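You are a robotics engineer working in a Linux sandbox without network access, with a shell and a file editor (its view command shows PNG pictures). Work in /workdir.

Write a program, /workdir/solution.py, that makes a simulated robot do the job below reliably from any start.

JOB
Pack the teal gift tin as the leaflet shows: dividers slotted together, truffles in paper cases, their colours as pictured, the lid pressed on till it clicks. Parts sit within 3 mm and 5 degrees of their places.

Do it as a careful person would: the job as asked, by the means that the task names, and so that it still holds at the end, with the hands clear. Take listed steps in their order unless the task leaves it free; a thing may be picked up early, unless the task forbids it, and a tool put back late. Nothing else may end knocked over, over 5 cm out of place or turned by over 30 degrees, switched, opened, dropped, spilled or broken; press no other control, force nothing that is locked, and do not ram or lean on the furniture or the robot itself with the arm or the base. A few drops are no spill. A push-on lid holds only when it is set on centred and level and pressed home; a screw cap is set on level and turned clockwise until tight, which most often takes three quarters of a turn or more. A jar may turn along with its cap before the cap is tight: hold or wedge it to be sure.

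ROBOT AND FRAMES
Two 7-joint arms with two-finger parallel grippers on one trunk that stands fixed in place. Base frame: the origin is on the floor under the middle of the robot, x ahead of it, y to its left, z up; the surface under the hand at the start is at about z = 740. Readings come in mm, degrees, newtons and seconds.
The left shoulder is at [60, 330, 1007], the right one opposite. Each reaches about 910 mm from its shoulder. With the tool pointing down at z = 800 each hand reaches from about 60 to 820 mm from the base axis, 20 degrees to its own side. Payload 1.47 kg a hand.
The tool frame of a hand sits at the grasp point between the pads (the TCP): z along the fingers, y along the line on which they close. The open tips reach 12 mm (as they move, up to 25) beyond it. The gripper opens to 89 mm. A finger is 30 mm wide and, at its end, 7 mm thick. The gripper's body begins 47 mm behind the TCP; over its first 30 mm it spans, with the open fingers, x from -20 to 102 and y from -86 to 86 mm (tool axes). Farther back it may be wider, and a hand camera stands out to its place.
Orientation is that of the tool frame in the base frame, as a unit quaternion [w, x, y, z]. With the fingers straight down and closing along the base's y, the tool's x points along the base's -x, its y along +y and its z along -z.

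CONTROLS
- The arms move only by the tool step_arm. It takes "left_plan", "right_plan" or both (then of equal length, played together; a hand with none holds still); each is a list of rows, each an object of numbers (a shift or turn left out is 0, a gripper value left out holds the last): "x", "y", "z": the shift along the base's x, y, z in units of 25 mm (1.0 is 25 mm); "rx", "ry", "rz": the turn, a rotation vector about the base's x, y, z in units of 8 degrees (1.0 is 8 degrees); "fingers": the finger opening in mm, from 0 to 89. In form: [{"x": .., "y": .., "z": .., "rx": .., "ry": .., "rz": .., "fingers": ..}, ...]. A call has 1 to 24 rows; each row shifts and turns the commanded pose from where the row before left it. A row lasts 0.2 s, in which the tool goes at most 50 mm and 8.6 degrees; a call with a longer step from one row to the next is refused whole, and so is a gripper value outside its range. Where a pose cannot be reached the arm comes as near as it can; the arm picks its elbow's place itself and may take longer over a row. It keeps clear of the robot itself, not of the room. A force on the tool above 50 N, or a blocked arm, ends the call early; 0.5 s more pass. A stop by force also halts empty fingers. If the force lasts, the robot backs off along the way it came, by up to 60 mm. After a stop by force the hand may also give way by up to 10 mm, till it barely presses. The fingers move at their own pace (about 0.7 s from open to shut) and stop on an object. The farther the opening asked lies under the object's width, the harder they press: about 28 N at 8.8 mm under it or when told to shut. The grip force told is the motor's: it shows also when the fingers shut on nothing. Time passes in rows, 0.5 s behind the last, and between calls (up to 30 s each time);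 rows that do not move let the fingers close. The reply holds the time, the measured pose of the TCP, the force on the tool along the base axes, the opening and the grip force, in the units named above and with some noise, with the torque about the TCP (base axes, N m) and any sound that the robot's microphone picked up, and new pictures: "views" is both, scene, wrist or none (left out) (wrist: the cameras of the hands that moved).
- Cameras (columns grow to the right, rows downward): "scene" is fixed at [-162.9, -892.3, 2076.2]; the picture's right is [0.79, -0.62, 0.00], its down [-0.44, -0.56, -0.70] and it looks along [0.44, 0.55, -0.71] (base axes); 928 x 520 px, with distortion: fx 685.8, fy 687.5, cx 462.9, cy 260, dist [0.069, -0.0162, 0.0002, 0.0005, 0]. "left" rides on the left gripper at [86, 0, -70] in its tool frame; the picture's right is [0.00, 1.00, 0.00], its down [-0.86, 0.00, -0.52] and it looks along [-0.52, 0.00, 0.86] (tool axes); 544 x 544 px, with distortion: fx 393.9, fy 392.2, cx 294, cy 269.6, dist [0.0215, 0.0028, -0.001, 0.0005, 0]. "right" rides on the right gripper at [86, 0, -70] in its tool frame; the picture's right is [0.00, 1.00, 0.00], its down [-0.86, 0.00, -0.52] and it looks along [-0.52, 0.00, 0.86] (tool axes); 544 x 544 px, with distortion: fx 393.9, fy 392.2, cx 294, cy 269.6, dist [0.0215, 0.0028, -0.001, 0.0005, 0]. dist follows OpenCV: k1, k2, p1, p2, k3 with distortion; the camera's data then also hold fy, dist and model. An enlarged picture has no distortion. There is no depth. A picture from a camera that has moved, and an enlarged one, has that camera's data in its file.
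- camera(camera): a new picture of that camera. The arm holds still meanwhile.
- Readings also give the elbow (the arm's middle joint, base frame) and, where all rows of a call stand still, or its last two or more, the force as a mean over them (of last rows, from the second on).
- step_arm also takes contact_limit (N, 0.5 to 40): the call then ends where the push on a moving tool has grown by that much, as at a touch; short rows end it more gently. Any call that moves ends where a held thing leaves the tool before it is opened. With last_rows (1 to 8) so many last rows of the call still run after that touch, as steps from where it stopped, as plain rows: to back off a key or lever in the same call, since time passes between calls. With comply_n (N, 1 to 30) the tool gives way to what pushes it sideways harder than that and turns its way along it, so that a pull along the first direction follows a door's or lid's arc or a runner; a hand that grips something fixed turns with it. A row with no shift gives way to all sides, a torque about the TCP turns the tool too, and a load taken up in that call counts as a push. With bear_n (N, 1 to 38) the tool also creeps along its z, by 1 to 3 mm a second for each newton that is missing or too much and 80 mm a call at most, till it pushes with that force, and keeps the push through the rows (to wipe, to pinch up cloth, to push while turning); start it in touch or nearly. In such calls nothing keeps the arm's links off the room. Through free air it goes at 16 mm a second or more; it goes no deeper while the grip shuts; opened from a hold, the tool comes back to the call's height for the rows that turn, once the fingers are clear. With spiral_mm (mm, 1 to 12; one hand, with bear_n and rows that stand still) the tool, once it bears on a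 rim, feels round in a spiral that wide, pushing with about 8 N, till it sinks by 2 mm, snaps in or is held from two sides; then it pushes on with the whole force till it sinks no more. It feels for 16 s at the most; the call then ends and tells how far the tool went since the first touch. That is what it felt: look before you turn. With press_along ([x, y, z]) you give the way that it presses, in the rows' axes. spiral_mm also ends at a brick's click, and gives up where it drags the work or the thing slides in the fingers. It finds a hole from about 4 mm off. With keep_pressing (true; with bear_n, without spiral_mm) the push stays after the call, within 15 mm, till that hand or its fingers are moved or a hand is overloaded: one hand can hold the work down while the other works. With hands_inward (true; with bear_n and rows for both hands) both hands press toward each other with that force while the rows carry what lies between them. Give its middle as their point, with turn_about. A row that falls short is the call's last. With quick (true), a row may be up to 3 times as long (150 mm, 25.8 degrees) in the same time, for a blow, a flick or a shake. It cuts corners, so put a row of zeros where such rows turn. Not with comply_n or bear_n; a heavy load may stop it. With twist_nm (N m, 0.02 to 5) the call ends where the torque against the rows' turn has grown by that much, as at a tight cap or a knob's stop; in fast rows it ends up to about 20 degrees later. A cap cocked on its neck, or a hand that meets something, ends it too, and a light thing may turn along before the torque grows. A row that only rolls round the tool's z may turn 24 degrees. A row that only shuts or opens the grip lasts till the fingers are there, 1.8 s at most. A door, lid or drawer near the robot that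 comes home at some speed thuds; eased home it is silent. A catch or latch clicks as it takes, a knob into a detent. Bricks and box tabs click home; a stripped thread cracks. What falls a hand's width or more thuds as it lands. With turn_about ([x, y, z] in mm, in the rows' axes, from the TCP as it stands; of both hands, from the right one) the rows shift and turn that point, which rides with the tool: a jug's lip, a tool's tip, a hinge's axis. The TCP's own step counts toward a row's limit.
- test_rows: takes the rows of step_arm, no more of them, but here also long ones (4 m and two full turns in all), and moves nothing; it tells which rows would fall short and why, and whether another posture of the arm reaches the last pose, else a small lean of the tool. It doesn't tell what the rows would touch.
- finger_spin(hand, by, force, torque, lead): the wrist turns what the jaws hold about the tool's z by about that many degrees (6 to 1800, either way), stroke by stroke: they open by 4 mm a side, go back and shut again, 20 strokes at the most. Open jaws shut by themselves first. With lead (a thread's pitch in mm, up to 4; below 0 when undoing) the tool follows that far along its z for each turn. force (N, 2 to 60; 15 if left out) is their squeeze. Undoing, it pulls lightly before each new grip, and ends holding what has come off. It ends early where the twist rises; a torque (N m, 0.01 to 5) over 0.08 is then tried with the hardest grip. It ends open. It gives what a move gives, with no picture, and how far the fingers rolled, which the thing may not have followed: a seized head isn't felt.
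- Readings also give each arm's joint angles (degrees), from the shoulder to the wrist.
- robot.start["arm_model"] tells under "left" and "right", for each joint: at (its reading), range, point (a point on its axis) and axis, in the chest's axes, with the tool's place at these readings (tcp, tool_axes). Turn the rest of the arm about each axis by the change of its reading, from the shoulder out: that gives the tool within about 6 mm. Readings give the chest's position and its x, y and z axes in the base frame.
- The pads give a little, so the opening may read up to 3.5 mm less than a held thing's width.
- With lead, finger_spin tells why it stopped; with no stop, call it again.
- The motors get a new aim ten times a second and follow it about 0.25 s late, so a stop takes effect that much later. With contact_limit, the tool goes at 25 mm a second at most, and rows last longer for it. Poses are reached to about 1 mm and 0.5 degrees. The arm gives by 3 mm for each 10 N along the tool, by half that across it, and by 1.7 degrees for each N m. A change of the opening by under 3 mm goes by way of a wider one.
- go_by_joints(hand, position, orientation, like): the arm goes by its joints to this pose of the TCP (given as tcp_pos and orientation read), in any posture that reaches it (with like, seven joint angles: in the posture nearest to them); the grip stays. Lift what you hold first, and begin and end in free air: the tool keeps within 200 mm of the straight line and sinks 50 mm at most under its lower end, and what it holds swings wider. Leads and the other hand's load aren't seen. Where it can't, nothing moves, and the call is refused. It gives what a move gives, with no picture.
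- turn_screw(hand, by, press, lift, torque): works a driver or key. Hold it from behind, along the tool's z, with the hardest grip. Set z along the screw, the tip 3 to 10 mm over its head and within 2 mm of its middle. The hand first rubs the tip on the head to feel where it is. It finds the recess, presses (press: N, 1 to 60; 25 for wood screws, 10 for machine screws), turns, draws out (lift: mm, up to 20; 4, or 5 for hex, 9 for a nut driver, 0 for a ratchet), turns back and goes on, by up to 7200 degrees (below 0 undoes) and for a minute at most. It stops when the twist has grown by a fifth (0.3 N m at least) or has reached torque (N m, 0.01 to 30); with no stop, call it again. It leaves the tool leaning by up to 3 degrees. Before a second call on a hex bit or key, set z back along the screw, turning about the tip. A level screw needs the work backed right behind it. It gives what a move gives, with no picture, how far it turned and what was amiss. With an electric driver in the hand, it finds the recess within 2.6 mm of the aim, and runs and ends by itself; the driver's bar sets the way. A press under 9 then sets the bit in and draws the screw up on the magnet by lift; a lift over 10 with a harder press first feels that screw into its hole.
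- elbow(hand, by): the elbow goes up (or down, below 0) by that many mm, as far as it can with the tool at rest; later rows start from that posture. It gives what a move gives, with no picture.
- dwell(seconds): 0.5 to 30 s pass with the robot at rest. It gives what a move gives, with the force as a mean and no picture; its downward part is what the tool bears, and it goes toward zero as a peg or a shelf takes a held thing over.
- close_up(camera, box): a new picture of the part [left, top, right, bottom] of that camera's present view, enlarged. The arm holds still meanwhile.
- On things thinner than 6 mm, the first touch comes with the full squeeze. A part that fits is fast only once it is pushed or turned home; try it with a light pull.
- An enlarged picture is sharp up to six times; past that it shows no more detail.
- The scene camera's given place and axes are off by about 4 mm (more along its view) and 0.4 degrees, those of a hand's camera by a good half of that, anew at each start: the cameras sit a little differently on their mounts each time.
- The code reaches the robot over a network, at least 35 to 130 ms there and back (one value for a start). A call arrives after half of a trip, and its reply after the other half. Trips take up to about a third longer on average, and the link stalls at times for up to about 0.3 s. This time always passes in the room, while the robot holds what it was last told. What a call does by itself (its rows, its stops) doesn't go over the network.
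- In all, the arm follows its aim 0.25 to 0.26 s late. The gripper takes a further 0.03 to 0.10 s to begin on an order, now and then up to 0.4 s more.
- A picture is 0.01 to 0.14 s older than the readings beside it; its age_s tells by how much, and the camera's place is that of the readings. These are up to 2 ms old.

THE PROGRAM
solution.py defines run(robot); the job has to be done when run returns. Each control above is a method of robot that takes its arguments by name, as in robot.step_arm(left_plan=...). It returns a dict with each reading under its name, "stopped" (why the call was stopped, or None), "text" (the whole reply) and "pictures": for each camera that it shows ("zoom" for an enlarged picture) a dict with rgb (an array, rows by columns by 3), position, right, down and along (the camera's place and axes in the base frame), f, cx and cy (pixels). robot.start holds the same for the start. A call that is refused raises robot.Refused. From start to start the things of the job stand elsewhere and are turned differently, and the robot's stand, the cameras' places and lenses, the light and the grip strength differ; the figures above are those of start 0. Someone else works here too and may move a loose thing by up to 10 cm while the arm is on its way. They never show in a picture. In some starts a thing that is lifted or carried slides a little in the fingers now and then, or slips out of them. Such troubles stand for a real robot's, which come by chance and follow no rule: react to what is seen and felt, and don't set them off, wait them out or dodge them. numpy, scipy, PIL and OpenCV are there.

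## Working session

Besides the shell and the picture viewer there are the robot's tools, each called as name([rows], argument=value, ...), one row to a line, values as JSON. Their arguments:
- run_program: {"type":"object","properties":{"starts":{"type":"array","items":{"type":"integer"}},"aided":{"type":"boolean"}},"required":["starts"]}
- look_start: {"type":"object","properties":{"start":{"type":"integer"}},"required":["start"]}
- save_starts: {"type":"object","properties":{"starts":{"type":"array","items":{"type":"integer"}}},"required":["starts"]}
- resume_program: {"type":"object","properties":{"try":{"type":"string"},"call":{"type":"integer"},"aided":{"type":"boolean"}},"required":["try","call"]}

Start 0 reads:
time: 0.0
left_tcp_pos: [446.4, 121.4, 1042.7]
left_orientation: [0.0, 0.0, 1.0, 0.0]
left_contact_force: [0.6, -0.1, 0.0]
left_torque: [-0.01, -0.01, 0.01]
left_width: 88.8
left_finger_force: 0.1
left_joint angles: [52.4, -8.4, -22.3, 112.9, -3.3, 74.9, -148.8]
left_elbow: [78.6, 337.4, 1304.1]
right_tcp_pos: [527.4, -314.1, 1025.3]
right_orientation: [0.0, 0.0, 1.0, 0.0]
right_contact_force: [-0.5, 0.0, 0.0]
right_torque: [-0.01, -0.01, -0.01]
right_width: 88.8
right_finger_force: 0.1
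right_joint angles: [-82.8, 31.8, 101.8, 107.9, -31.5, 80.8, -153.4]
right_elbow: [130.7, -468.9, 1262.5]
chest position: [0.1, 0.0, 1006.8]
chest axes: [[1.0, 0.0004, 0.0], [-0.0004, 1.0, 0.0], [0.0, 0.0, 1.0]]
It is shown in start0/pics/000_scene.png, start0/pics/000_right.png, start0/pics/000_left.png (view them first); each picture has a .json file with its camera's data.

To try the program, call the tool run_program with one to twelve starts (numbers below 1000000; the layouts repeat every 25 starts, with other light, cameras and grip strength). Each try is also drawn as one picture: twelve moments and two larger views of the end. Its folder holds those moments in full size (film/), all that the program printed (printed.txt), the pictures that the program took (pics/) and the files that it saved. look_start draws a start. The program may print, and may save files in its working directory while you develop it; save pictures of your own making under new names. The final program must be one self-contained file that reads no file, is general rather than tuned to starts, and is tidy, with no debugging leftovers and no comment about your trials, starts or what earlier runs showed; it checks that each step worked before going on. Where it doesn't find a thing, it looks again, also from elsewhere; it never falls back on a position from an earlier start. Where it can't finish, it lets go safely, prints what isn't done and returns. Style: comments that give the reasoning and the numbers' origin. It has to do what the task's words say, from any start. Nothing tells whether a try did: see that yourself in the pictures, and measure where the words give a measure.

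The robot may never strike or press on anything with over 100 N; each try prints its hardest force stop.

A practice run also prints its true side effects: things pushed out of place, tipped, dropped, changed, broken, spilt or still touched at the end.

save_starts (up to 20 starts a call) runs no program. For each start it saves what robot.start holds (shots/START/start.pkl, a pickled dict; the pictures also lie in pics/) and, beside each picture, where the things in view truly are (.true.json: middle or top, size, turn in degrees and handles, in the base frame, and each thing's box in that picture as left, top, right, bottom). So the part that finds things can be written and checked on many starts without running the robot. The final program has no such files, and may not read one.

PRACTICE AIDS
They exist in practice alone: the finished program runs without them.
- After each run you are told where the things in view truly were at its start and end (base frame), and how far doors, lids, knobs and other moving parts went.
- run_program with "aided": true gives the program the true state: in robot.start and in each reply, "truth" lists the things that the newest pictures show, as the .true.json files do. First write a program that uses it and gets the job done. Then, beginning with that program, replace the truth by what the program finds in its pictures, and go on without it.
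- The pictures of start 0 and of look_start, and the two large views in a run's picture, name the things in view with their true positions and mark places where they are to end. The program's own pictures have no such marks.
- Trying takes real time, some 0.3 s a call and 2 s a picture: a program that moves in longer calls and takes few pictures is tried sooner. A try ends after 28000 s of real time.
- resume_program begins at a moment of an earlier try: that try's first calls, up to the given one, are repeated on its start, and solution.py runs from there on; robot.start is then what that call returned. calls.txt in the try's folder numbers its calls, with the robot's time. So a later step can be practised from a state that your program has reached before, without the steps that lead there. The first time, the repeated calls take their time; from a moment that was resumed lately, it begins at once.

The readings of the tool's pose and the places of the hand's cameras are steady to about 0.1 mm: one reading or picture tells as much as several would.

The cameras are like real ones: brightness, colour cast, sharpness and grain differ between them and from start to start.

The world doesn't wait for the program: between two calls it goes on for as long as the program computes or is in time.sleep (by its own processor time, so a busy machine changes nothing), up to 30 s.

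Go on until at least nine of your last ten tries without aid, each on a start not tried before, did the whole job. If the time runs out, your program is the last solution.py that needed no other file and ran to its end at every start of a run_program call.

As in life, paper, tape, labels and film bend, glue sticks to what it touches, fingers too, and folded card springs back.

```bash
cd /workdir; ls -laR . | head -50; cat start0/pics/*.json; nproc; free -g; python3 -V; python3 -c "import cv2, scipy, numpy; print(cv2.__version__, scipy.__version__, numpy.__version__)"
```

```text
.:
total 16
drwxr-xr-x  4 agent agent 4096 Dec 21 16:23 .
drwxr-xr-x 22 root  root  4096 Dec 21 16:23 ..
drwxr-xr-x  2 agent agent 4096 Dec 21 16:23 pics
drwxr-xr-x  3 agent agent 4096 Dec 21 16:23 start0

./pics:
total 8
drwxr-xr-x 2 agent agent 4096 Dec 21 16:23 .
drwxr-xr-x 4 agent agent 4096 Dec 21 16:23 ..

./start0:
total 12
drwxr-xr-x 3 agent agent 4096 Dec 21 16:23 .
drwxr-xr-x 4 agent agent 4096 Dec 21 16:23 ..
drwxr-xr-x 2 agent agent 4096 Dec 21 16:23 pics

./start0/pics:
total 1304
drwxr-xr-x 2 agent agent   4096 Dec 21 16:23 .
drwxr-xr-x 3 agent agent   4096 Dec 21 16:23 ..
-rw-r--r-- 1 agent agent    270 Jan  1  1970 000_left.json
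-rw-r--r-- 1 agent agent 345396 Jan  1  1970 000_left.png
-rw-r--r-- 1 agent agent    272 Jan  1  1970 000_right.json
-rw-r--r-- 1 agent agent 330181 Jan  1  1970 000_right.png
-rw-r--r-- 1 agent agent    274 Jan  1  1970 000_scene.json
-rw-r--r-- 1 agent agent 631508 Jan  1  1970 000_scene.png
{"position": [361.0, 121.6, 1112.2], "right": [-0.0009, 1.0, 0.0004], "down": [0.8556, 0.0005, 0.5176], "along": [0.5176, 0.0008, -0.8556], "f": 393.9, "cx": 294.0, "cy": 269.6, "fy": 392.2, "dist": [0.0215, 0.0028, -0.001, 0.0005, 0], "model": "radial", "age_s": 0.031}{"position": [441.8, -313.3, 1095.1], "right": [-0.0002, 1.0, 0.0005], "down": [0.8553, -0.0001, 0.5181], "along": [0.5181, 0.0005, -0.8553], "f": 393.9, "cx": 294.0, "cy": 269.6, "fy": 392.2, "dist": [0.0215, 0.0028, -0.001, 0.0005, 0], "model": "radial", "age_s": 0.024}{"position": [-162.9, -892.3, 2076.2], "right": [0.7856, -0.6188, 0.0], "down": [-0.4391, -0.5574, -0.7046], "along": [0.436, 0.5535, -0.7096], "f": 685.8, "cx": 462.9, "cy": 260.0, "fy": 687.5, "dist": [0.069, -0.0162, 0.0002, 0.0005, 0], "model": "radial", "age_s": 0.082}2
               total        used        free      shared  buff/cache   available
Mem:               3           0           3           0           0           3
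Swap:              0           0           0
Python 3.13.15
4.12.0 1.16.1 2.3.5
```

View /workdir/start0/pics/000_scene.png

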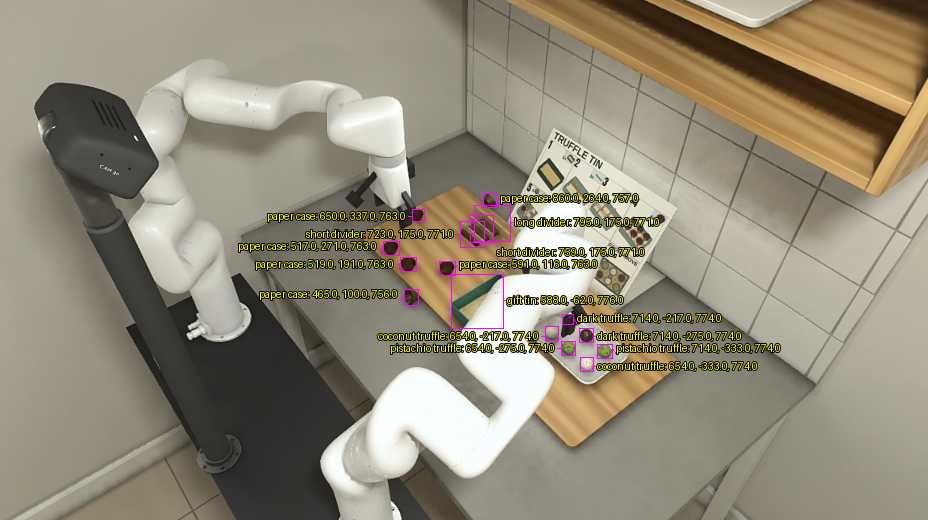

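View /workdir/start0/pics/000_right.png

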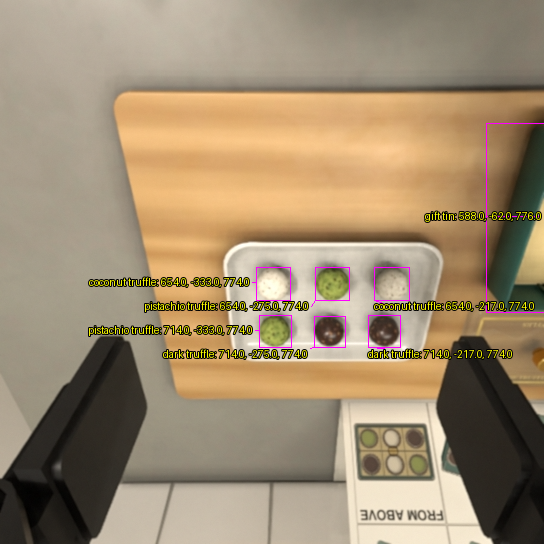

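View /workdir/start0/pics/000_left.png

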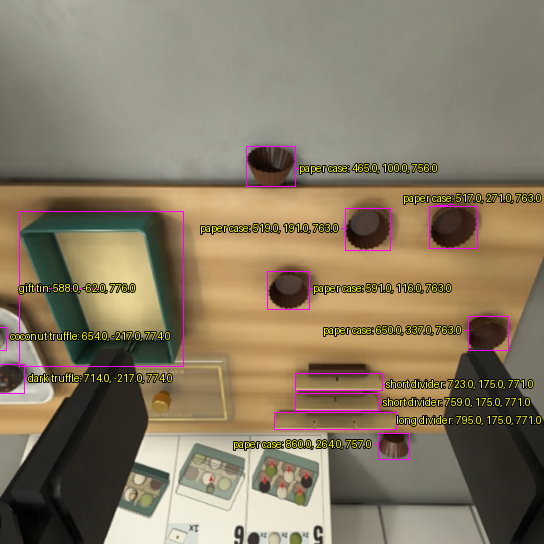

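save_starts(starts=[0,1,2,3,4,5,6,7,8,9,10,11,12,13,14,15,16,17,18,19])

```text
shots/0: start.pkl, pics/000_scene.true.json, pics/000_right.true.json, pics/000_left.true.json
shots/1: start.pkl, pics/000_scene.true.json, pics/000_right.true.json, pics/000_left.true.json
shots/2: start.pkl, pics/000_scene.true.json, pics/000_right.true.json, pics/000_left.true.json
shots/3: start.pkl, pics/000_scene.true.json, pics/000_right.true.json, pics/000_left.true.json
shots/4: start.pkl, pics/000_scene.true.json, pics/000_right.true.json, pics/000_left.true.json
shots/5: start.pkl, pics/000_scene.true.json, pics/000_right.true.json, pics/000_left.true.json
shots/6: start.pkl, pics/000_scene.true.json, pics/000_right.true.json, pics/000_left.true.json
shots/7: start.pkl, pics/000_scene.true.json, pics/000_right.true.json, pics/000_left.true.json
shots/8: start.pkl, pics/000_scene.true.json, pics/000_right.true.json, pics/000_left.true.json
shots/9: start.pkl, pics/000_scene.true.json, pics/000_right.true.json, pics/000_left.true.json
shots/10: start.pkl, pics/000_scene.true.json, pics/000_right.true.json, pics/000_left.true.json
shots/11: start.pkl, pics/000_scene.true.json, pics/000_right.true.json, pics/000_left.true.json
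shots/12: start.pkl, pics/000_scene.true.json, pics/000_right.true.json, pics/000_left.true.json
shots/13: start.pkl, pics/000_scene.true.json, pics/000_right.true.json, pics/000_left.true.json
shots/14: start.pkl, pics/000_scene.true.json, pics/000_right.true.json, pics/000_left.true.json
shots/15: start.pkl, pics/000_scene.true.json, pics/000_right.true.json, pics/000_left.true.json
shots/16: start.pkl, pics/000_scene.true.json, pics/000_right.true.json, pics/000_left.true.json
shots/17: start.pkl, pics/000_scene.true.json, pics/000_right.true.json, pics/000_left.true.json
shots/18: start.pkl, pics/000_scene.true.json, pics/000_right.true.json, pics/000_left.true.json
shots/19: start.pkl, pics/000_scene.true.json, pics/000_right.true.json, pics/000_left.true.json
```

look_start(start=1)

```text
time: 0.0
left_tcp_pos: [290.0, 512.4, 1080.8]
left_orientation: [0.0, 0.0, 1.0, 0.0]
left_contact_force: [-0.5, 0.9, 0.1]
left_torque: [-0.01, 0.01, 0.01]
left_width: 88.8
left_finger_force: 0.1
left_joint angles: [-48.8, -36.3, 7.2, 130.0, 4.3, 86.1, 136.8]
left_elbow: [-22.5, 227.8, 1274.5]
right_tcp_pos: [408.1, -218.4, 1035.1]
right_orientation: [0.001, 0.0, 1.0, 0.0]
right_contact_force: [-0.3, -0.6, 0.5]
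right_torque: [0.02, 0.02, -0.02]
right_width: 88.8
right_finger_force: 0.0
right_joint angles: [78.6, -35.9, -46.8, 126.1, -25.7, 81.2, -138.0]
right_elbow: [67.3, -476.4, 1265.0]
chest position: [0.1, -0.1, 1007.2]
chest axes: [[1.0, 0.0004, 0.0], [-0.0004, 1.0, 0.0], [0.0, 0.0, 1.0]]
pictures: runs/002_start1/pics/000_scene.png, runs/002_start1/pics/000_right.png, runs/002_start1/pics/000_left.png
```

```bash
cd /workdir; ls shots/0 shots/0/pics; for c in scene left right; do python3 -m json.tool --compact shots/0/pics/000_$c.true.json; echo; done; python3 -c "
import pickle
d=pickle.load(open('shots/0/start.pkl','rb'))
for k,v in d.items():
    if k=='pictures':
        for c,p in v.items(): print(c,{a:(b if a!='rgb' else b.shape) for a,b in p.items()})
    else: print(k,repr(v))
"
```

```text
shots/0:
pics
start.pkl

shots/0/pics:
000_left.json
000_left.png
000_left.true.json
000_right.json
000_right.png
000_right.true.json
000_scene.json
000_scene.png
000_scene.true.json
{"time_s":0.0,"things":[{"name":"gift tin","centre":[588.0,-62.0,776.0],"size":[162.0,110.0,45.0],"yaw":-179.0,"tilt":0,"foot_top_z":[754.0,799.0],"box":[451,274,503,328]},{"name":"long divider","centre":[795.0,175.0,771.0],"size":[155.0,2.0,26.0],"yaw":-90.0,"tilt":0,"foot_top_z":[758.0,784.0],"box":[474,205,510,241]},{"name":"short divider","centre":[723.0,175.0,771.0],"size":[103.0,2.0,26.0],"yaw":-90.0,"tilt":0,"foot_top_z":[758.0,784.0],"box":[460,221,484,247]},{"name":"short divider","centre":[759.0,175.0,771.0],"size":[103.0,2.0,26.0],"yaw":-90.0,"tilt":0,"foot_top_z":[758.0,784.0],"box":[470,215,493,242]},{"name":"paper case","centre":[465.0,100.0,756.0],"size":[42.0,40.0,19.0],"yaw":130.0,"tilt":72,"foot_top_z":[728.0,784.0],"box":[404,289,418,305]},{"name":"dark truffle","centre":[714.0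,-217.0,774.0],"size":[32.0,31.0,30.0],"yaw":-90.0,"tilt":0,"foot_top_z":[759.0,789.0],"box":[562,314,573,324]},{"name":"paper case","centre":[591.0,116.0,763.0],"size":[42.0,40.0,19.0],"yaw":-127.0,"tilt":0,"foot_top_z":[754.0,773.0],"box":[439,261,455,275]},{"name":"coconut truffle","centre":[654.0,-217.0,774.0],"size":[32.0,31.0,30.0],"yaw":-40.0,"tilt":0,"foot_top_z":[759.0,789.0],"box":[545,326,558,340]},{"name":"paper case","centre":[519.0,191.0,763.0],"size":[42.0,40.0,19.0],"yaw":168.0,"tilt":0,"foot_top_z":[754.0,773.0],"box":[400,257,416,271]},{"name":"pistachio truffle","centre":[714.0,-333.0,774.0],"size":[32.0,31.0,30.0],"yaw":10.0,"tilt":0,"foot_top_z":[759.0,789.0],"box":[597,344,612,358]},{"name":"paper case","centre":[860.0,264.0,757.0],"size":[42.0,40.0,19.0],"yaw":-88.0,"tilt":73,"foot_top_z":[735.0,779.0],"box":[483,193,496,207]},{"name":"pistachio truffle","centre":[654.0,-275.0,774.0],"size":[32.0,31.0,30.0],"yaw":60.0,"tilt":0,"foot_top_z":[759.0,789.0],"box":[561,341,575,355]},{"name":"paper case","centre":[517.0,271.0,763.0],"size":[42.0,40.0,19.0],"yaw":146.0,"tilt":0,"foot_top_z":[754.0,773.0],"box":[383,241,399,255]},{"name":"coconut truffle","centre":[654.0,-333.0,774.0],"size":[32.0,31.0,30.0],"yaw":110.0,"tilt":0,"foot_top_z":[759.0,789.0],"box":[580,357,593,371]},{"name":"paper case","centre":[650.0,337.0,763.0],"size":[42.0,40.0,19.0],"yaw":91.0,"tilt":0,"foot_top_z":[754.0,773.0],"box":[412,209,424,221]},{"name":"dark truffle","centre":[714.0,-275.0,774.0],"size":[32.0,31.0,30.0],"yaw":160.0,"tilt":0,"foot_top_z":[759.0,789.0],"box":[579,328,593,342]}]}

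{"time_s":0.0,"things":[{"name":"gift tin","centre":[588.0,-62.0,776.0],"size":[162.0,110.0,45.0],"yaw":-179.0,"tilt":0,"foot_top_z":[754.0,799.0],"box":[19,211,183,366]},{"name":"long divider","centre":[795.0,175.0,771.0],"size":[155.0,2.0,26.0],"yaw":-90.0,"tilt":0,"foot_top_z":[758.0,784.0],"box":[274,412,396,429]},{"name":"short divider","centre":[723.0,175.0,771.0],"size":[103.0,2.0,26.0],"yaw":-90.0,"tilt":0,"foot_top_z":[758.0,784.0],"box":[295,373,382,390]},{"name":"short divider","centre":[759.0,175.0,771.0],"size":[103.0,2.0,26.0],"yaw":-90.0,"tilt":0,"foot_top_z":[758.0,784.0],"box":[295,393,379,410]},{"name":"paper case","centre":[465.0,100.0,756.0],"size":[42.0,40.0,19.0],"yaw":130.0,"tilt":72,"foot_top_z":[728.0,784.0],"box":[246,146,295,186]},{"name":"dark truffle","centre":[714.0,-217.0,774.0],"size":[32.0,31.0,30.0],"yaw":-90.0,"tilt":0,"foot_top_z":[759.0,789.0],"box":[-2,364,24,393]},{"name":"paper case","centre":[591.0,116.0,763.0],"size":[42.0,40.0,19.0],"yaw":-127.0,"tilt":0,"foot_top_z":[754.0,773.0],"box":[267,271,309,309]},{"name":"coconut truffle","centre":[654.0,-217.0,774.0],"size":[32.0,31.0,30.0],"yaw":-40.0,"tilt":0,"foot_top_z":[759.0,789.0],"box":[-2,327,6,350]},{"name":"paper case","centre":[519.0,191.0,763.0],"size":[42.0,40.0,19.0],"yaw":168.0,"tilt":0,"foot_top_z":[754.0,773.0],"box":[345,208,390,250]},{"name":"pistachio truffle","centre":[714.0,-333.0,774.0],"size":[32.0,31.0,30.0],"yaw":10.0,"tilt":0,"foot_top_z":[759.0,789.0]},{"name":"paper case","centre":[860.0,264.0,757.0],"size":[42.0,40.0,19.0],"yaw":-88.0,"tilt":73,"foot_top_z":[735.0,779.0],"box":[378,433,409,459]},{"name":"pistachio truffle","centre":[654.0,-275.0,774.0],"size":[32.0,31.0,30.0],"yaw":60.0,"tilt":0,"foot_top_z":[759.0,789.0]},{"name":"paper case","centre":[517.0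,271.0,763.0],"size":[42.0,40.0,19.0],"yaw":146.0,"tilt":0,"foot_top_z":[754.0,773.0],"box":[429,206,477,248]},{"name":"coconut truffle","centre":[654.0,-333.0,774.0],"size":[32.0,31.0,30.0],"yaw":110.0,"tilt":0,"foot_top_z":[759.0,789.0]},{"name":"paper case","centre":[650.0,337.0,763.0],"size":[42.0,40.0,19.0],"yaw":91.0,"tilt":0,"foot_top_z":[754.0,773.0],"box":[468,316,508,350]},{"name":"dark truffle","centre":[714.0,-275.0,774.0],"size":[32.0,31.0,30.0],"yaw":160.0,"tilt":0,"foot_top_z":[759.0,789.0]}]}

{"time_s":0.0,"things":[{"name":"gift tin","centre":[588.0,-62.0,776.0],"size":[162.0,110.0,45.0],"yaw":-179.0,"tilt":0,"foot_top_z":[754.0,799.0],"box":[486,123,591,312]},{"name":"long divider","centre":[795.0,175.0,771.0],"size":[155.0,2.0,26.0],"yaw":-90.0,"tilt":0,"foot_top_z":[758.0,784.0]},{"name":"short divider","centre":[723.0,175.0,771.0],"size":[103.0,2.0,26.0],"yaw":-90.0,"tilt":0,"foot_top_z":[758.0,784.0]},{"name":"short divider","centre":[759.0,175.0,771.0],"size":[103.0,2.0,26.0],"yaw":-90.0,"tilt":0,"foot_top_z":[758.0,784.0]},{"name":"paper case","centre":[465.0,100.0,756.0],"size":[42.0,40.0,19.0],"yaw":130.0,"tilt":72,"foot_top_z":[728.0,784.0]},{"name":"dark truffle","centre":[714.0,-217.0,774.0],"size":[32.0,31.0,30.0],"yaw":-90.0,"tilt":0,"foot_top_z":[759.0,789.0],"box":[368,315,400,347]},{"name":"paper case","centre":[591.0,116.0,763.0],"size":[42.0,40.0,19.0],"yaw":-127.0,"tilt":0,"foot_top_z":[754.0,773.0]},{"name":"coconut truffle","centre":[654.0,-217.0,774.0],"size":[32.0,31.0,30.0],"yaw":-40.0,"tilt":0,"foot_top_z":[759.0,789.0],"box":[374,267,409,300]},{"name":"paper case","centre":[519.0,191.0,763.0],"size":[42.0,40.0,19.0],"yaw":168.0,"tilt":0,"foot_top_z":[754.0,773.0]},{"name":"pistachio truffle","centre":[714.0,-333.0,774.0],"size":[32.0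,31.0,30.0],"yaw":10.0,"tilt":0,"foot_top_z":[759.0,789.0],"box":[259,315,291,347]},{"name":"paper case","centre":[860.0,264.0,757.0],"size":[42.0,40.0,19.0],"yaw":-88.0,"tilt":73,"foot_top_z":[735.0,779.0]},{"name":"pistachio truffle","centre":[654.0,-275.0,774.0],"size":[32.0,31.0,30.0],"yaw":60.0,"tilt":0,"foot_top_z":[759.0,789.0],"box":[315,267,349,300]},{"name":"paper case","centre":[517.0,271.0,763.0],"size":[42.0,40.0,19.0],"yaw":146.0,"tilt":0,"foot_top_z":[754.0,773.0]},{"name":"coconut truffle","centre":[654.0,-333.0,774.0],"size":[32.0,31.0,30.0],"yaw":110.0,"tilt":0,"foot_top_z":[759.0,789.0],"box":[256,267,290,300]},{"name":"paper case","centre":[650.0,337.0,763.0],"size":[42.0,40.0,19.0],"yaw":91.0,"tilt":0,"foot_top_z":[754.0,773.0]},{"name":"dark truffle","centre":[714.0,-275.0,774.0],"size":[32.0,31.0,30.0],"yaw":160.0,"tilt":0,"foot_top_z":[759.0,789.0],"box":[314,316,345,347]}]}

stopped None
text 'time: 0.0\nleft_tcp_pos: [446.4, 121.4, 1042.7]\nleft_orientation: [0.0, 0.0, 1.0, 0.0]\nleft_contact_force: [0.6, -0.1, 0.0]\nleft_torque: [-0.01, -0.01, 0.01]\nleft_width: 88.8\nleft_finger_force: 0.1\nleft_joint angles: [52.4, -8.4, -22.3, 112.9, -3.3, 74.9, -148.8]\nleft_elbow: [78.6, 337.4, 1304.1]\nright_tcp_pos: [527.4, -314.1, 1025.3]\nright_orientation: [0.0, 0.0, 1.0, 0.0]\nright_contact_force: [-0.5, 0.0, 0.0]\nright_torque: [-0.01, -0.01, -0.01]\nright_width: 88.8\nright_finger_force: 0.1\nright_joint angles: [-82.8, 31.8, 101.8, 107.9, -31.5, 80.8, -153.4]\nright_elbow: [130.7, -468.9, 1262.5]\nchest position: [0.1, 0.0, 1006.8]\nchest axes: [[1.0, 0.0004, 0.0], [-0.0004, 1.0, 0.0], [0.0, 0.0, 1.0]]'
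time 0.0
left_tcp_pos [446.4, 121.4, 1042.7]
left_orientation [0.0, 0.0, 1.0, 0.0]
left_contact_force [0.6, -0.1, 0.0]
left_torque [-0.01, -0.01, 0.01]
left_width 88.8
left_finger_force 0.1
left_joint angles [52.4, -8.4, -22.3, 112.9, -3.3, 74.9, -148.8]
left_elbow [78.6, 337.4, 1304.1]
right_tcp_pos [527.4, -314.1, 1025.3]
right_orientation [0.0, 0.0, 1.0, 0.0]
right_contact_force [-0.5, 0.0, 0.0]
right_torque [-0.01, -0.01, -0.01]
right_width 88.8
right_finger_force 0.1
right_joint angles [-82.8, 31.8, 101.8, 107.9, -31.5, 80.8, -153.4]
right_elbow [130.7, -468.9, 1262.5]
chest position [0.1, 0.0, 1006.8]
chest axes [[1.0, 0.0004, 0.0], [-0.0004, 1.0, 0.0], [0.0, 0.0, 1.0]]
scene {'position': array([-162.9, -892.3, 2076.2]), 'right': array([ 0.7856, -0.6188,  0.    ]), 'down': array([-0.4391, -0.5574, -0.7046]), 'along': array([ 0.436 ,  0.5535, -0.7096]), 'f': 685.8, 'cx': 462.9, 'cy': 260.0, 'fy': 687.5, 'dist': array([ 0.069 , -0.0162,  0.0002,  0.0005,  0.    ]), 'model': 'radial', 'age_s': 0.082, 'rgb': (520, 928, 3)}
right {'position': array([ 441.8, -313.3, 1095.1]), 'right': array([-2.e-04,  1.e+00,  5.e-04]), 'down': array([ 8.553e-01, -1.000e-04,  5.181e-01]), 'along': array([ 5.181e-01,  5.000e-04, -8.553e-01]), 'f': 393.9, 'cx': 294.0, 'cy': 269.6, 'fy': 392.2, 'dist': array([ 0.0215,  0.0028, -0.001 ,  0.0005,  0.    ]), 'model': 'radial', 'age_s': 0.024, 'rgb': (544, 544, 3)}
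left {'position': array([ 361. ,  121.6, 1112.2]), 'right': array([-9.e-04,  1.e+00,  4.e-04]), 'down': array([8.556e-01, 5.000e-04, 5.176e-01]), 'along': array([ 5.176e-01,  8.000e-04, -8.556e-01]), 'f': 393.9, 'cx': 294.0, 'cy': 269.6, 'fy': 392.2, 'dist': array([ 0.0215,  0.0028, -0.001 ,  0.0005,  0.    ]), 'model': 'radial', 'age_s': 0.031, 'rgb': (544, 544, 3)}
arm_model {'left': {'at': [52.38, -8.41, -22.33, 112.93, -3.3, 74.89, -148.85], 'range': [[-175.0, 175.0], [-116.0, 118.0], [-175.0, 175.0], [-3.0, 181.0], [-175.0, 175.0], [-95.0, 178.0], [-175.0, 175.0]], 'point': [[60.0, 330.0, 0.0], [60.0, 330.0, 0.0], [33.8, 364.0, 289.8], [79.0, 338.1, 297.0], [381.6, 160.5, 282.3], [381.6, 160.5, 282.3], [446.6, 121.2, 185.3]], 'axis': [[0.0, 0.0, -1.0], [0.7921, 0.6104, 0.0], [0.0893, -0.1159, -0.9892], [0.5033, 0.8624, -0.0556], [-0.8264, 0.4991, 0.2607], [0.517, 0.856, 0.0], [0.0001, 0.0, 1.0]], 'slides': [False, False, False, False, False, False, False], 'tcp': [446.6, 121.3, 35.5], 'tool_axes': [[-1.0, -0.0004, 0.0001], [-0.0004, 1.0, 0.0], [-0.0001, 0.0, -1.0]]}, 'right': {'at': [-82.8, 31.8, 101.75, 107.93, -31.52, 80.79, -153.44], 'range': [[-175.0, 175.0], [-116.0, 118.0], [-175.0, 175.0], [-3.0, 181.0], [-175.0, 175.0], [-95.0, 178.0], [-175.0, 175.0]], 'point': [[60.0, -330.0, 0.0], [60.0, -330.0, 0.0], [79.3, -483.2, 249.0], [129.2, -467.7, 254.7], [459.2, -348.2, 265.2], [459.2, -348.2, 265.2], [527.3, -314.2, 168.3]], 'axis': [[0.0, 0.0, 1.0], [0.9921, 0.1253, 0.0], [0.066, -0.5227, 0.8499], [-0.3063, 0.8, 0.5158], [0.8832, 0.4411, -0.1596], [-0.4468, 0.8946, -0.0003], [0.0005, 0.0, -1.0]], 'slides': [False, False, False, False, False, False, False], 'tcp': [527.3, -314.2, 18.5], 'tool_axes': [[-1.0, 0.0003, -0.0005], [0.0003, 1.0, 0.0], [0.0005, 0.0, -1.0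]]}}
```

save_starts(starts=[20,21,22,23,24])

```text
shots/20: start.pkl, pics/000_scene.true.json, pics/000_right.true.json, pics/000_left.true.json
shots/21: start.pkl, pics/000_scene.true.json, pics/000_right.true.json, pics/000_left.true.json
shots/22: start.pkl, pics/000_scene.true.json, pics/000_right.true.json, pics/000_left.true.json
shots/23: start.pkl, pics/000_scene.true.json, pics/000_right.true.json, pics/000_left.true.json
shots/24: start.pkl, pics/000_scene.true.json, pics/000_right.true.json, pics/000_left.true.json
```

View /workdir/runs/002_start1/pics/000_scene.png

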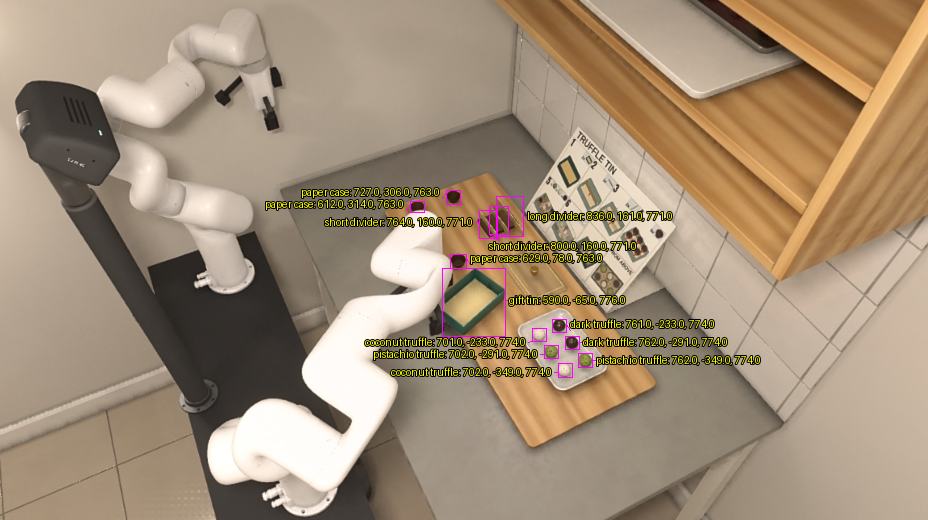

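```bash
cd /workdir; cat > tab.py <<'E'
import json,pickle
for s in range(25):
    th={}
    for c in ['scene','left','right']:
        for t in json.load(open(f'shots/{s}/pics/000_{c}.true.json'))['things']:
            th[(t['name'],tuple(t['centre']))]=t
    d=pickle.load(open(f'shots/{s}/start.pkl','rb'))
    print('==',s,d['left_tcp_pos'],d['right_tcp_pos'],d['chest position'])
    for nm in sorted(set(k[0] for k in th)):
        print('  ',nm,'; '.join('%d,%d,%d y%d%s'%(*t['centre'],t['yaw'],(' T%d'%t['tilt']) if t['tilt'] else '') for k,t in th.items() if k[0]==nm), set(tuple(t['size']) for k,t in th.items() if k[0]==nm))
E
python3 tab.py
```

```text
== 0 [446.4, 121.4, 1042.7] [527.4, -314.1, 1025.3] [0.1, 0.0, 1006.8]
   coconut truffle 654,-217,774 y-40; 654,-333,774 y110 {(32.0, 31.0, 30.0)}
   dark truffle 714,-217,774 y-90; 714,-275,774 y160 {(32.0, 31.0, 30.0)}
   gift tin 588,-62,776 y-179 {(162.0, 110.0, 45.0)}
   long divider 795,175,771 y-90 {(155.0, 2.0, 26.0)}
   paper case 465,100,756 y130 T72; 591,116,763 y-127; 519,191,763 y168; 860,264,757 y-88 T73; 517,271,763 y146; 650,337,763 y91 {(42.0, 40.0, 19.0)}
   pistachio truffle 714,-333,774 y10; 654,-275,774 y60 {(32.0, 31.0, 30.0)}
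   short divider 723,175,771 y-90; 759,175,771 y-90 {(103.0, 2.0, 26.0)}
== 1 [290.0, 512.4, 1080.8] [408.1, -218.4, 1035.1] [0.1, -0.1, 1007.2]
   coconut truffle 701,-233,774 y-39; 702,-349,774 y111 {(32.0, 31.0, 30.0)}
   dark truffle 761,-233,774 y-89; 762,-291,774 y161 {(32.0, 31.0, 30.0)}
   gift tin 590,-65,776 y20 {(162.0, 110.0, 45.0)}
   long divider 836,161,771 y-89 {(155.0, 2.0, 26.0)}
   paper case 613,236,763 y-110; 629,78,763 y4; 727,306,763 y166; 612,314,763 y62; 546,157,763 y139; 534,68,763 y-43 {(42.0, 40.0, 19.0)}
   pistachio truffle 762,-349,774 y11; 702,-291,774 y61 {(32.0, 31.0, 30.0)}
   short divider 764,160,771 y-89; 800,160,771 y-89 {(103.0, 2.0, 26.0)}
== 2 [403.3, 283.0, 1047.1] [385.9, -66.9, 1084.4] [-0.1, -0.1, 1007.0]
   coconut truffle 654,-67,774 y-40; 654,-183,774 y110 {(32.0, 31.0, 30.0)}
   dark truffle 714,-67,774 y-90; 714,-125,774 y160 {(32.0, 31.0, 30.0)}
   gift tin 503,33,775 y89 T2 {(162.0, 110.0, 45.0)}
   long divider 795,325,771 y-90 {(155.0, 2.0, 26.0)}
   paper case 630,459,763 y75; 542,286,763 y56; 565,185,763 y-84; 681,236,763 y81; 701,431,763 y-46; 501,185,763 y42 {(42.0, 40.0, 19.0)}
   pistachio truffle 714,-183,774 y10; 654,-125,774 y60 {(32.0, 31.0, 30.0)}
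   short divider 723,325,771 y-90; 759,325,771 y-90 {(103.0, 2.0, 26.0)}
== 3 [410.7, 214.1, 1022.1] [452.7, -96.6, 1053.7] [-0.0, -0.0, 1007.0]
   coconut truffle 604,-117,774 y-40; 604,-233,774 y110 {(32.0, 31.0, 30.0)}
   dark truffle 664,-117,774 y-90; 664,-175,774 y160 {(32.0, 31.0, 30.0)}
   gift tin 481,-78,776 y-83 {(162.0, 110.0, 45.0)}
   long divider 745,275,771 y-90 {(155.0, 2.0, 26.0)}
   paper case 538,143,763 y72; 814,326,749 y90; 581,340,763 y145; 679,410,763 y89; 563,427,763 y-179; 456,401,763 y-150 {(42.0, 40.0, 19.0)}
   pistachio truffle 664,-233,774 y10; 604,-175,774 y60 {(32.0, 31.0, 30.0)}
   short divider 673,275,771 y-90; 709,275,771 y-90 {(103.0, 2.0, 26.0)}
== 4 [412.7, 209.5, 1034.1] [375.1, -112.3, 1083.0] [-0.0, -0.1, 1007.0]
   coconut truffle 604,-167,774 y-40; 604,-283,774 y110 {(32.0, 31.0, 30.0)}
   dark truffle 664,-167,774 y-90; 664,-225,774 y160 {(32.0, 31.0, 30.0)}
   gift tin 503,9,776 y-65 {(162.0, 110.0, 45.0)}
   long divider 745,225,771 y-90 {(155.0, 2.0, 26.0)}
   paper case 568,152,763 y164; 601,254,763 y-159; 529,326,763 y-27; 684,358,763 y89; 616,387,763 y125; 455,239,763 y-39 {(42.0, 40.0, 19.0)}
   pistachio truffle 664,-283,774 y10; 604,-225,774 y60 {(32.0, 31.0, 30.0)}
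   short divider 673,225,771 y-90; 709,225,771 y-90 {(103.0, 2.0, 26.0)}
== 5 [410.6, 214.1, 1054.9] [384.4, -74.9, 1105.8] [0.0, -0.1, 1006.9]
   coconut truffle 654,-67,774 y-40; 654,-183,774 y110 {(32.0, 31.0, 30.0)}
   dark truffle 714,-67,774 y-90; 714,-125,774 y160 {(32.0, 31.0, 30.0)}
   gift tin 485,139,775 y-1 T2 {(162.0, 110.0, 45.0)}
   long divider 795,325,771 y-90 {(155.0, 2.0, 26.0)}
   paper case 493,354,763 y77; 648,164,763 y150; 664,487,763 y-164; 873,364,749 y-98; 611,235,763 y9; 516,266,763 y47 {(42.0, 40.0, 19.0)}
   pistachio truffle 714,-183,774 y10; 654,-125,774 y60 {(32.0, 31.0, 30.0)}
   short divider 723,325,771 y-90; 759,325,771 y-90 {(103.0, 2.0, 26.0)}
== 6 [463.9, 203.1, 1002.0] [410.9, -212.8, 1077.0] [0.1, -0.1, 1006.9]
   coconut truffle 654,-217,774 y-40; 654,-333,774 y110 {(32.0, 31.0, 30.0)}
   dark truffle 714,-217,774 y-90; 714,-275,774 y160 {(32.0, 31.0, 30.0)}
   gift tin 509,5,775 y-31 T2 {(162.0, 110.0, 45.0)}
   long divider 795,175,771 y-90 {(155.0, 2.0, 26.0)}
   paper case 575,164,763 y72; 691,326,763 y32; 518,261,763 y89; 519,-167,763 y147; 655,-9,763 y97; 756,264,763 y7 {(42.0, 40.0, 19.0)}
   pistachio truffle 714,-333,774 y10; 654,-275,774 y60 {(32.0, 31.0, 30.0)}
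   short divider 723,175,771 y-90; 759,175,771 y-90 {(103.0, 2.0, 26.0)}
== 7 [443.9, 425.8, 1085.4] [461.9, -27.5, 1076.4] [0.0, 0.1, 1007.0]
   coconut truffle 604,-17,774 y-40; 604,-133,774 y110 {(32.0, 31.0, 30.0)}
   dark truffle 664,-17,774 y-90; 664,-75,774 y160 {(32.0, 31.0, 30.0)}
   gift tin 531,186,776 y-2 {(162.0, 110.0, 45.0)}
   long divider 745,375,771 y-90 {(155.0, 2.0, 26.0)}
   paper case 482,453,763 y63; 419,351,757 y-82 T72; 567,458,763 y-166; 505,531,763 y172; 807,415,756 y-75 T37; 641,487,763 y112 {(42.0, 40.0, 19.0)}
   pistachio truffle 664,-133,774 y10; 604,-75,774 y60 {(32.0, 31.0, 30.0)}
   short divider 673,375,771 y-90; 709,375,771 y-90 {(103.0, 2.0, 26.0)}
== 8 [395.8, 239.7, 1064.0] [423.5, -186.5, 1012.3] [-0.1, 0.0, 1007.1]
   coconut truffle 654,-167,774 y-40; 654,-283,774 y110 {(32.0, 31.0, 30.0)}
   dark truffle 714,-167,774 y-90; 714,-225,774 y160 {(32.0, 31.0, 30.0)}
   gift tin 589,10,776 y-90 {(162.0, 110.0, 45.0)}
   long divider 795,225,771 y-90 {(155.0, 2.0, 26.0)}
   paper case 527,261,763 y-64; 862,308,756 y42 T72; 493,136,763 y92; 602,376,763 y77; 606,241,763 y103; 497,342,763 y-84 {(42.0, 40.0, 19.0)}
   pistachio truffle 714,-283,774 y10; 654,-225,774 y60 {(32.0, 31.0, 30.0)}
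   short divider 723,225,771 y-90; 759,225,771 y-90 {(103.0, 2.0, 26.0)}
== 9 [445.3, 238.1, 1100.5] [420.9, -192.6, 1014.4] [0.1, -0.1, 1007.1]
   coconut truffle 604,-167,774 y-40; 604,-283,774 y110 {(32.0, 31.0, 30.0)}
   dark truffle 664,-167,774 y-90; 664,-225,774 y160 {(32.0, 31.0, 30.0)}
   gift tin 539,10,776 y-90 {(162.0, 110.0, 45.0)}
   long divider 745,225,771 y-90 {(155.0, 2.0, 26.0)}
   paper case 552,133,763 y-169; 440,94,763 y-71; 533,252,763 y-62; 454,319,763 y-116; 453,190,763 y-32; 637,360,763 y-4 {(42.0, 40.0, 19.0)}
   pistachio truffle 664,-283,774 y10; 604,-225,774 y60 {(32.0, 31.0, 30.0)}
   short divider 673,225,771 y-90; 709,225,771 y-90 {(103.0, 2.0, 26.0)}
== 10 [427.2, 177.6, 1058.4] [373.2, -118.7, 1082.5] [0.1, -0.0, 1006.9]
   coconut truffle 604,-167,774 y-40; 604,-283,774 y110 {(32.0, 31.0, 30.0)}
   dark truffle 664,-167,774 y-90; 664,-225,774 y160 {(32.0, 31.0, 30.0)}
   gift tin 506,31,776 y25 {(162.0, 110.0, 45.0)}
   long divider 745,225,771 y-90 {(155.0, 2.0, 26.0)}
   paper case 436,167,763 y-160; 534,264,763 y6; 596,377,763 y53; 459,328,763 y142; 605,182,763 y-94; 675,364,763 y72 {(42.0, 40.0, 19.0)}
   pistachio truffle 664,-283,774 y10; 604,-225,774 y60 {(32.0, 31.0, 30.0)}
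   short divider 673,225,771 y-90; 709,225,771 y-90 {(103.0, 2.0, 26.0)}
== 11 [408.7, 217.4, 1025.9] [383.1, -567.1, 1091.0] [-0.1, -0.1, 1007.0]
   coconut truffle 654,-117,774 y-40; 654,-233,774 y110 {(32.0, 31.0, 30.0)}
   dark truffle 714,-117,774 y-90; 714,-175,774 y160 {(32.0, 31.0, 30.0)}
   gift tin 589,60,776 y-90 {(162.0, 110.0, 45.0)}
   long divider 795,275,771 y-90 {(155.0, 2.0, 26.0)}
   paper case 507,242,763 y125; 667,214,763 y147; 742,403,763 y-83; 512,390,763 y-82; 618,344,763 y-164; 492,75,763 y-117 {(42.0, 40.0, 19.0)}
   pistachio truffle 714,-233,774 y10; 654,-175,774 y60 {(32.0, 31.0, 30.0)}
   short divider 723,275,771 y-90; 759,275,771 y-90 {(103.0, 2.0, 26.0)}
== 12 [393.0, 244.4, 1108.1] [383.0, -81.5, 1094.2] [0.2, 0.0, 1007.0]
   coconut truffle 604,-117,774 y-40; 604,-233,774 y110 {(32.0, 31.0, 30.0)}
   dark truffle 664,-117,774 y-90; 664,-175,774 y160 {(32.0, 31.0, 30.0)}
   gift tin 480,116,775 y175 T1 {(162.0, 110.0, 45.0)}
   long divider 745,275,771 y-90 {(155.0, 2.0, 26.0)}
   paper case 600,373,763 y174; 518,-14,763 y-72; 592,220,763 y-145; 809,356,756 y-131 T72; 415,323,757 y-101 T72; 454,236,763 y180 {(42.0, 40.0, 19.0)}
   pistachio truffle 664,-233,774 y10; 604,-175,774 y60 {(32.0, 31.0, 30.0)}
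   short divider 673,275,771 y-90; 709,275,771 y-90 {(103.0, 2.0, 26.0)}
== 13 [404.7, 224.5, 1034.5] [443.0, -133.6, 1019.7] [-0.1, 0.1, 1007.1]
   coconut truffle 604,-167,774 y-40; 604,-283,774 y110 {(32.0, 31.0, 30.0)}
   dark truffle 664,-167,774 y-90; 664,-225,774 y160 {(32.0, 31.0, 30.0)}
   gift tin 519,53,776 y-2 {(162.0, 110.0, 45.0)}
   long divider 745,225,771 y-90 {(155.0, 2.0, 26.0)}
   paper case 529,160,763 y-90; 596,365,763 y42; 436,191,763 y-129; 690,321,763 y113; 547,227,763 y59; 456,356,763 y-78 {(42.0, 40.0, 19.0)}
   pistachio truffle 664,-283,774 y10; 604,-225,774 y60 {(32.0, 31.0, 30.0)}
   short divider 673,225,771 y-90; 709,225,771 y-90 {(103.0, 2.0, 26.0)}
== 14 [351.9, 171.8, 1109.0] [444.7, -236.8, 1092.1] [-0.1, 0.1, 1007.0]
   coconut truffle 654,-217,774 y-40; 654,-333,774 y110 {(32.0, 31.0, 30.0)}
   dark truffle 714,-217,774 y-90; 714,-275,774 y160 {(32.0, 31.0, 30.0)}
   gift tin 589,-40,776 y-90 {(162.0, 110.0, 45.0)}
   long divider 795,175,771 y-90 {(155.0, 2.0, 26.0)}
   paper case 861,263,756 y-133 T72; 619,239,763 y-5; 490,-18,763 y-95; 531,-181,763 y-44; 594,314,763 y-19; 491,116,763 y131 {(42.0, 40.0, 19.0)}
   pistachio truffle 714,-333,774 y10; 654,-275,774 y60 {(32.0, 31.0, 30.0)}
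   short divider 723,175,771 y-90; 759,175,771 y-90 {(103.0, 2.0, 26.0)}
== 15 [421.1, 312.2, 1027.3] [462.3, -25.1, 1092.2] [-0.0, -0.2, 1007.0]
   coconut truffle 654,-67,774 y-40; 654,-183,774 y110 {(32.0, 31.0, 30.0)}
   dark truffle 714,-67,774 y-90; 714,-125,774 y160 {(32.0, 31.0, 30.0)}
   gift tin 555,119,776 y-113 {(162.0, 110.0, 45.0)}
   long divider 795,325,771 y-90 {(155.0, 2.0, 26.0)}
   paper case 578,323,763 y-61; 534,467,763 y162; 628,485,763 y71; 508,257,763 y-45; 513,395,763 y-28; 623,400,763 y-33 {(42.0, 40.0, 19.0)}
   pistachio truffle 714,-183,774 y10; 654,-125,774 y60 {(32.0, 31.0, 30.0)}
   short divider 723,325,771 y-90; 759,325,771 y-90 {(103.0, 2.0, 26.0)}
== 16 [395.8, 239.5, 1088.3] [405.9, -531.7, 1061.2] [-0.0, -0.2, 1007.1]
   coconut truffle 654,-67,774 y-40; 654,-183,774 y110 {(32.0, 31.0, 30.0)}
   dark truffle 714,-67,774 y-90; 714,-125,774 y160 {(32.0, 31.0, 30.0)}
   gift tin 505,27,776 y-55 {(162.0, 110.0, 45.0)}
   long divider 795,325,771 y-90 {(155.0, 2.0, 26.0)}
   paper case 488,199,763 y15; 706,463,763 y2; 494,295,763 y154; 864,389,749 y167; 583,482,763 y174; 515,362,763 y-97 {(42.0, 40.0, 19.0)}
   pistachio truffle 714,-183,774 y10; 654,-125,774 y60 {(32.0, 31.0, 30.0)}
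   short divider 723,325,771 y-90; 759,325,771 y-90 {(103.0, 2.0, 26.0)}
== 17 [429.9, 171.2, 1030.7] [445.3, -673.6, 1010.0] [-0.2, -0.2, 1006.9]
   clear lid 699,10,771 y-90 {(167.0, 115.0, 34.0)}
   coconut truffle 604,-167,774 y-40; 604,-283,774 y110 {(32.0, 31.0, 30.0)}
   dark truffle 664,-167,774 y-90; 664,-225,774 y160 {(32.0, 31.0, 30.0)}
   gift tin 460,-18,775 y-174 T1 {(162.0, 110.0, 45.0)}
   long divider 745,225,771 y-90 {(155.0, 2.0, 26.0)}
   paper case 514,122,763 y-106; 590,89,763 y120; 446,288,763 y37; 487,369,763 y-40; 691,319,763 y-91; 601,370,763 y-19 {(42.0, 40.0, 19.0)}
   pistachio truffle 664,-283,774 y10 {(32.0, 31.0, 30.0)}
   short divider 673,225,771 y-90; 709,225,771 y-90 {(103.0, 2.0, 26.0)}
== 18 [378.7, 266.2, 1110.0] [493.8, -18.1, 1094.0] [-0.0, 0.1, 1006.9]
   coconut truffle 601,-10,774 y-40; 602,-126,774 y110 {(32.0, 31.0, 30.0)}
   dark truffle 661,-10,774 y-90; 662,-68,774 y160 {(32.0, 31.0, 30.0)}
   gift tin 528,141,776 y-101 {(162.0, 110.0, 45.0)}
   long divider 741,383,771 y-90 {(155.0, 2.0, 26.0)}
   paper case 599,426,763 y17; 447,494,763 y47; 512,493,763 y3; 655,499,763 y97; 613,307,763 y-48; 446,382,763 y137 {(42.0, 40.0, 19.0)}
   pistachio truffle 662,-126,774 y10; 602,-68,774 y60 {(32.0, 31.0, 30.0)}
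   short divider 669,382,771 y-90; 705,383,771 y-90 {(103.0, 2.0, 26.0)}
== 19 [401.4, 230.5, 1108.6] [384.7, -73.1, 1080.7] [-0.1, -0.1, 1007.1]
   coconut truffle 604,-67,774 y-40; 604,-183,774 y110 {(32.0, 31.0, 30.0)}
   dark truffle 664,-67,774 y-90; 664,-125,774 y160 {(32.0, 31.0, 30.0)}
   gift tin 539,110,776 y-90 {(162.0, 110.0, 45.0)}
   long divider 745,325,771 y-90 {(155.0, 2.0, 26.0)}
   paper case 594,333,763 y-15; 436,365,763 y-57; 532,478,763 y-136; 792,354,763 y-89; 418,284,757 y-99 T72; 552,397,763 y20 {(42.0, 40.0, 19.0)}
   pistachio truffle 664,-183,774 y10; 604,-125,774 y60 {(32.0, 31.0, 30.0)}
   short divider 673,325,771 y-90; 709,325,771 y-90 {(103.0, 2.0, 26.0)}
== 20 [347.1, 181.0, 1110.1] [375.2, -111.4, 1102.7] [-0.0, -0.1, 1007.0]
   coconut truffle 604,-117,774 y-40; 604,-233,774 y110 {(32.0, 31.0, 30.0)}
   dark truffle 664,-117,774 y-90; 664,-175,774 y160 {(32.0, 31.0, 30.0)}
   gift tin 513,74,776 y113 {(162.0, 110.0, 45.0)}
   long divider 745,275,771 y-90 {(155.0, 2.0, 26.0)}
   paper case 613,290,763 y-147; 495,278,763 y11; 449,359,763 y-18; 603,218,763 y76; 697,363,763 y-91; 627,372,763 y162 {(42.0, 40.0, 19.0)}
   pistachio truffle 664,-233,774 y10; 604,-175,774 y60 {(32.0, 31.0, 30.0)}
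   short divider 673,275,771 y-90; 709,275,771 y-90 {(103.0, 2.0, 26.0)}
== 21 [541.5, 313.0, 1008.2] [449.6, -109.9, 1018.2] [0.0, 0.1, 1007.0]
   coconut truffle 654,-117,774 y-40; 654,-233,774 y110 {(32.0, 31.0, 30.0)}
   dark truffle 714,-117,774 y-90; 714,-175,774 y160 {(32.0, 31.0, 30.0)}
   gift tin 589,60,776 y-90 {(162.0, 110.0, 45.0)}
   long divider 795,275,771 y-90 {(155.0, 2.0, 26.0)}
   paper case 746,408,763 y-34; 536,325,763 y-16; 469,149,757 y-108 T72; 500,237,763 y155; 508,400,763 y118; 609,301,763 y-129 {(42.0, 40.0, 19.0)}
   pistachio truffle 714,-233,774 y10; 654,-175,774 y60 {(32.0, 31.0, 30.0)}
   short divider 723,275,771 y-90; 759,275,771 y-90 {(103.0, 2.0, 26.0)}
== 22 [392.4, 245.2, 1077.6] [450.1, -108.0, 1016.4] [0.1, -0.0, 1006.9]
   coconut truffle 654,-67,774 y-40; 654,-183,774 y110 {(32.0, 31.0, 30.0)}
   dark truffle 714,-67,774 y-90; 714,-125,774 y160 {(32.0, 31.0, 30.0)}
   gift tin 529,101,776 y49 {(162.0, 110.0, 45.0)}
   long divider 795,325,771 y-90 {(155.0, 2.0, 26.0)}
   paper case 754,237,763 y-176; 651,272,763 y11; 563,240,763 y-7; 646,380,763 y-100; 488,410,763 y123; 560,455,763 y87 {(42.0, 40.0, 19.0)}
   pistachio truffle 714,-183,774 y10; 654,-125,774 y60 {(32.0, 31.0, 30.0)}
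   short divider 723,325,771 y-90; 759,325,771 y-90 {(103.0, 2.0, 26.0)}
== 23 [448.8, 217.2, 1084.4] [432.6, -164.4, 1043.4] [-0.1, -0.0, 1007.0]
   coconut truffle 604,-167,774 y-40; 604,-283,774 y110 {(32.0, 31.0, 30.0)}
   dark truffle 664,-167,774 y-90; 664,-225,774 y160 {(32.0, 31.0, 30.0)}
   gift tin 539,10,776 y-90 {(162.0, 110.0, 45.0)}
   long divider 745,225,771 y-90 {(155.0, 2.0, 26.0)}
   paper case 436,106,763 y80; 442,209,763 y108; 546,366,763 y135; 568,252,763 y-37; 445,321,763 y121; 654,351,763 y-90 {(42.0, 40.0, 19.0)}
   pistachio truffle 664,-283,774 y10; 604,-225,774 y60 {(32.0, 31.0, 30.0)}
   short divider 673,225,771 y-90; 709,225,771 y-90 {(103.0, 2.0, 26.0)}
== 24 [432.1, 339.1, 1044.3] [387.4, -60.3, 1100.1] [-0.0, 0.0, 1007.2]
   coconut truffle 604,-67,774 y-40; 604,-183,774 y110 {(32.0, 31.0, 30.0)}
   dark truffle 664,-67,774 y-90; 664,-125,774 y160 {(32.0, 31.0, 30.0)}
   gift tin 452,36,776 y63 {(162.0, 110.0, 45.0)}
   long divider 745,325,771 y-90 {(155.0, 2.0, 26.0)}
   paper case 448,322,763 y-123; 579,171,763 y-107; 595,331,763 y-82; 618,245,763 y-76; 547,491,763 y126; 501,187,763 y-136 {(42.0, 40.0, 19.0)}
   pistachio truffle 664,-183,774 y10; 604,-125,774 y60 {(32.0, 31.0, 30.0)}
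   short divider 673,325,771 y-90; 709,325,771 y-90 {(103.0, 2.0, 26.0)}
```

```bash
cd /workdir; mkdir -p v; python3 -c "
import cv2,numpy as np
for k in range(3):
    ims=[cv2.imread(f'shots/{s}/pics/000_scene.png')[60:480,260:860] for s in range(k*9,min(25,k*9+9))]
    while len(ims)<9: ims.append(ims[0]*0)
    cv2.imwrite(f'v/sheet{k}.png',np.vstack([np.hstack(ims[i*3:i*3+3]) for i in range(3)]))
"
```

```text
(no output)
```

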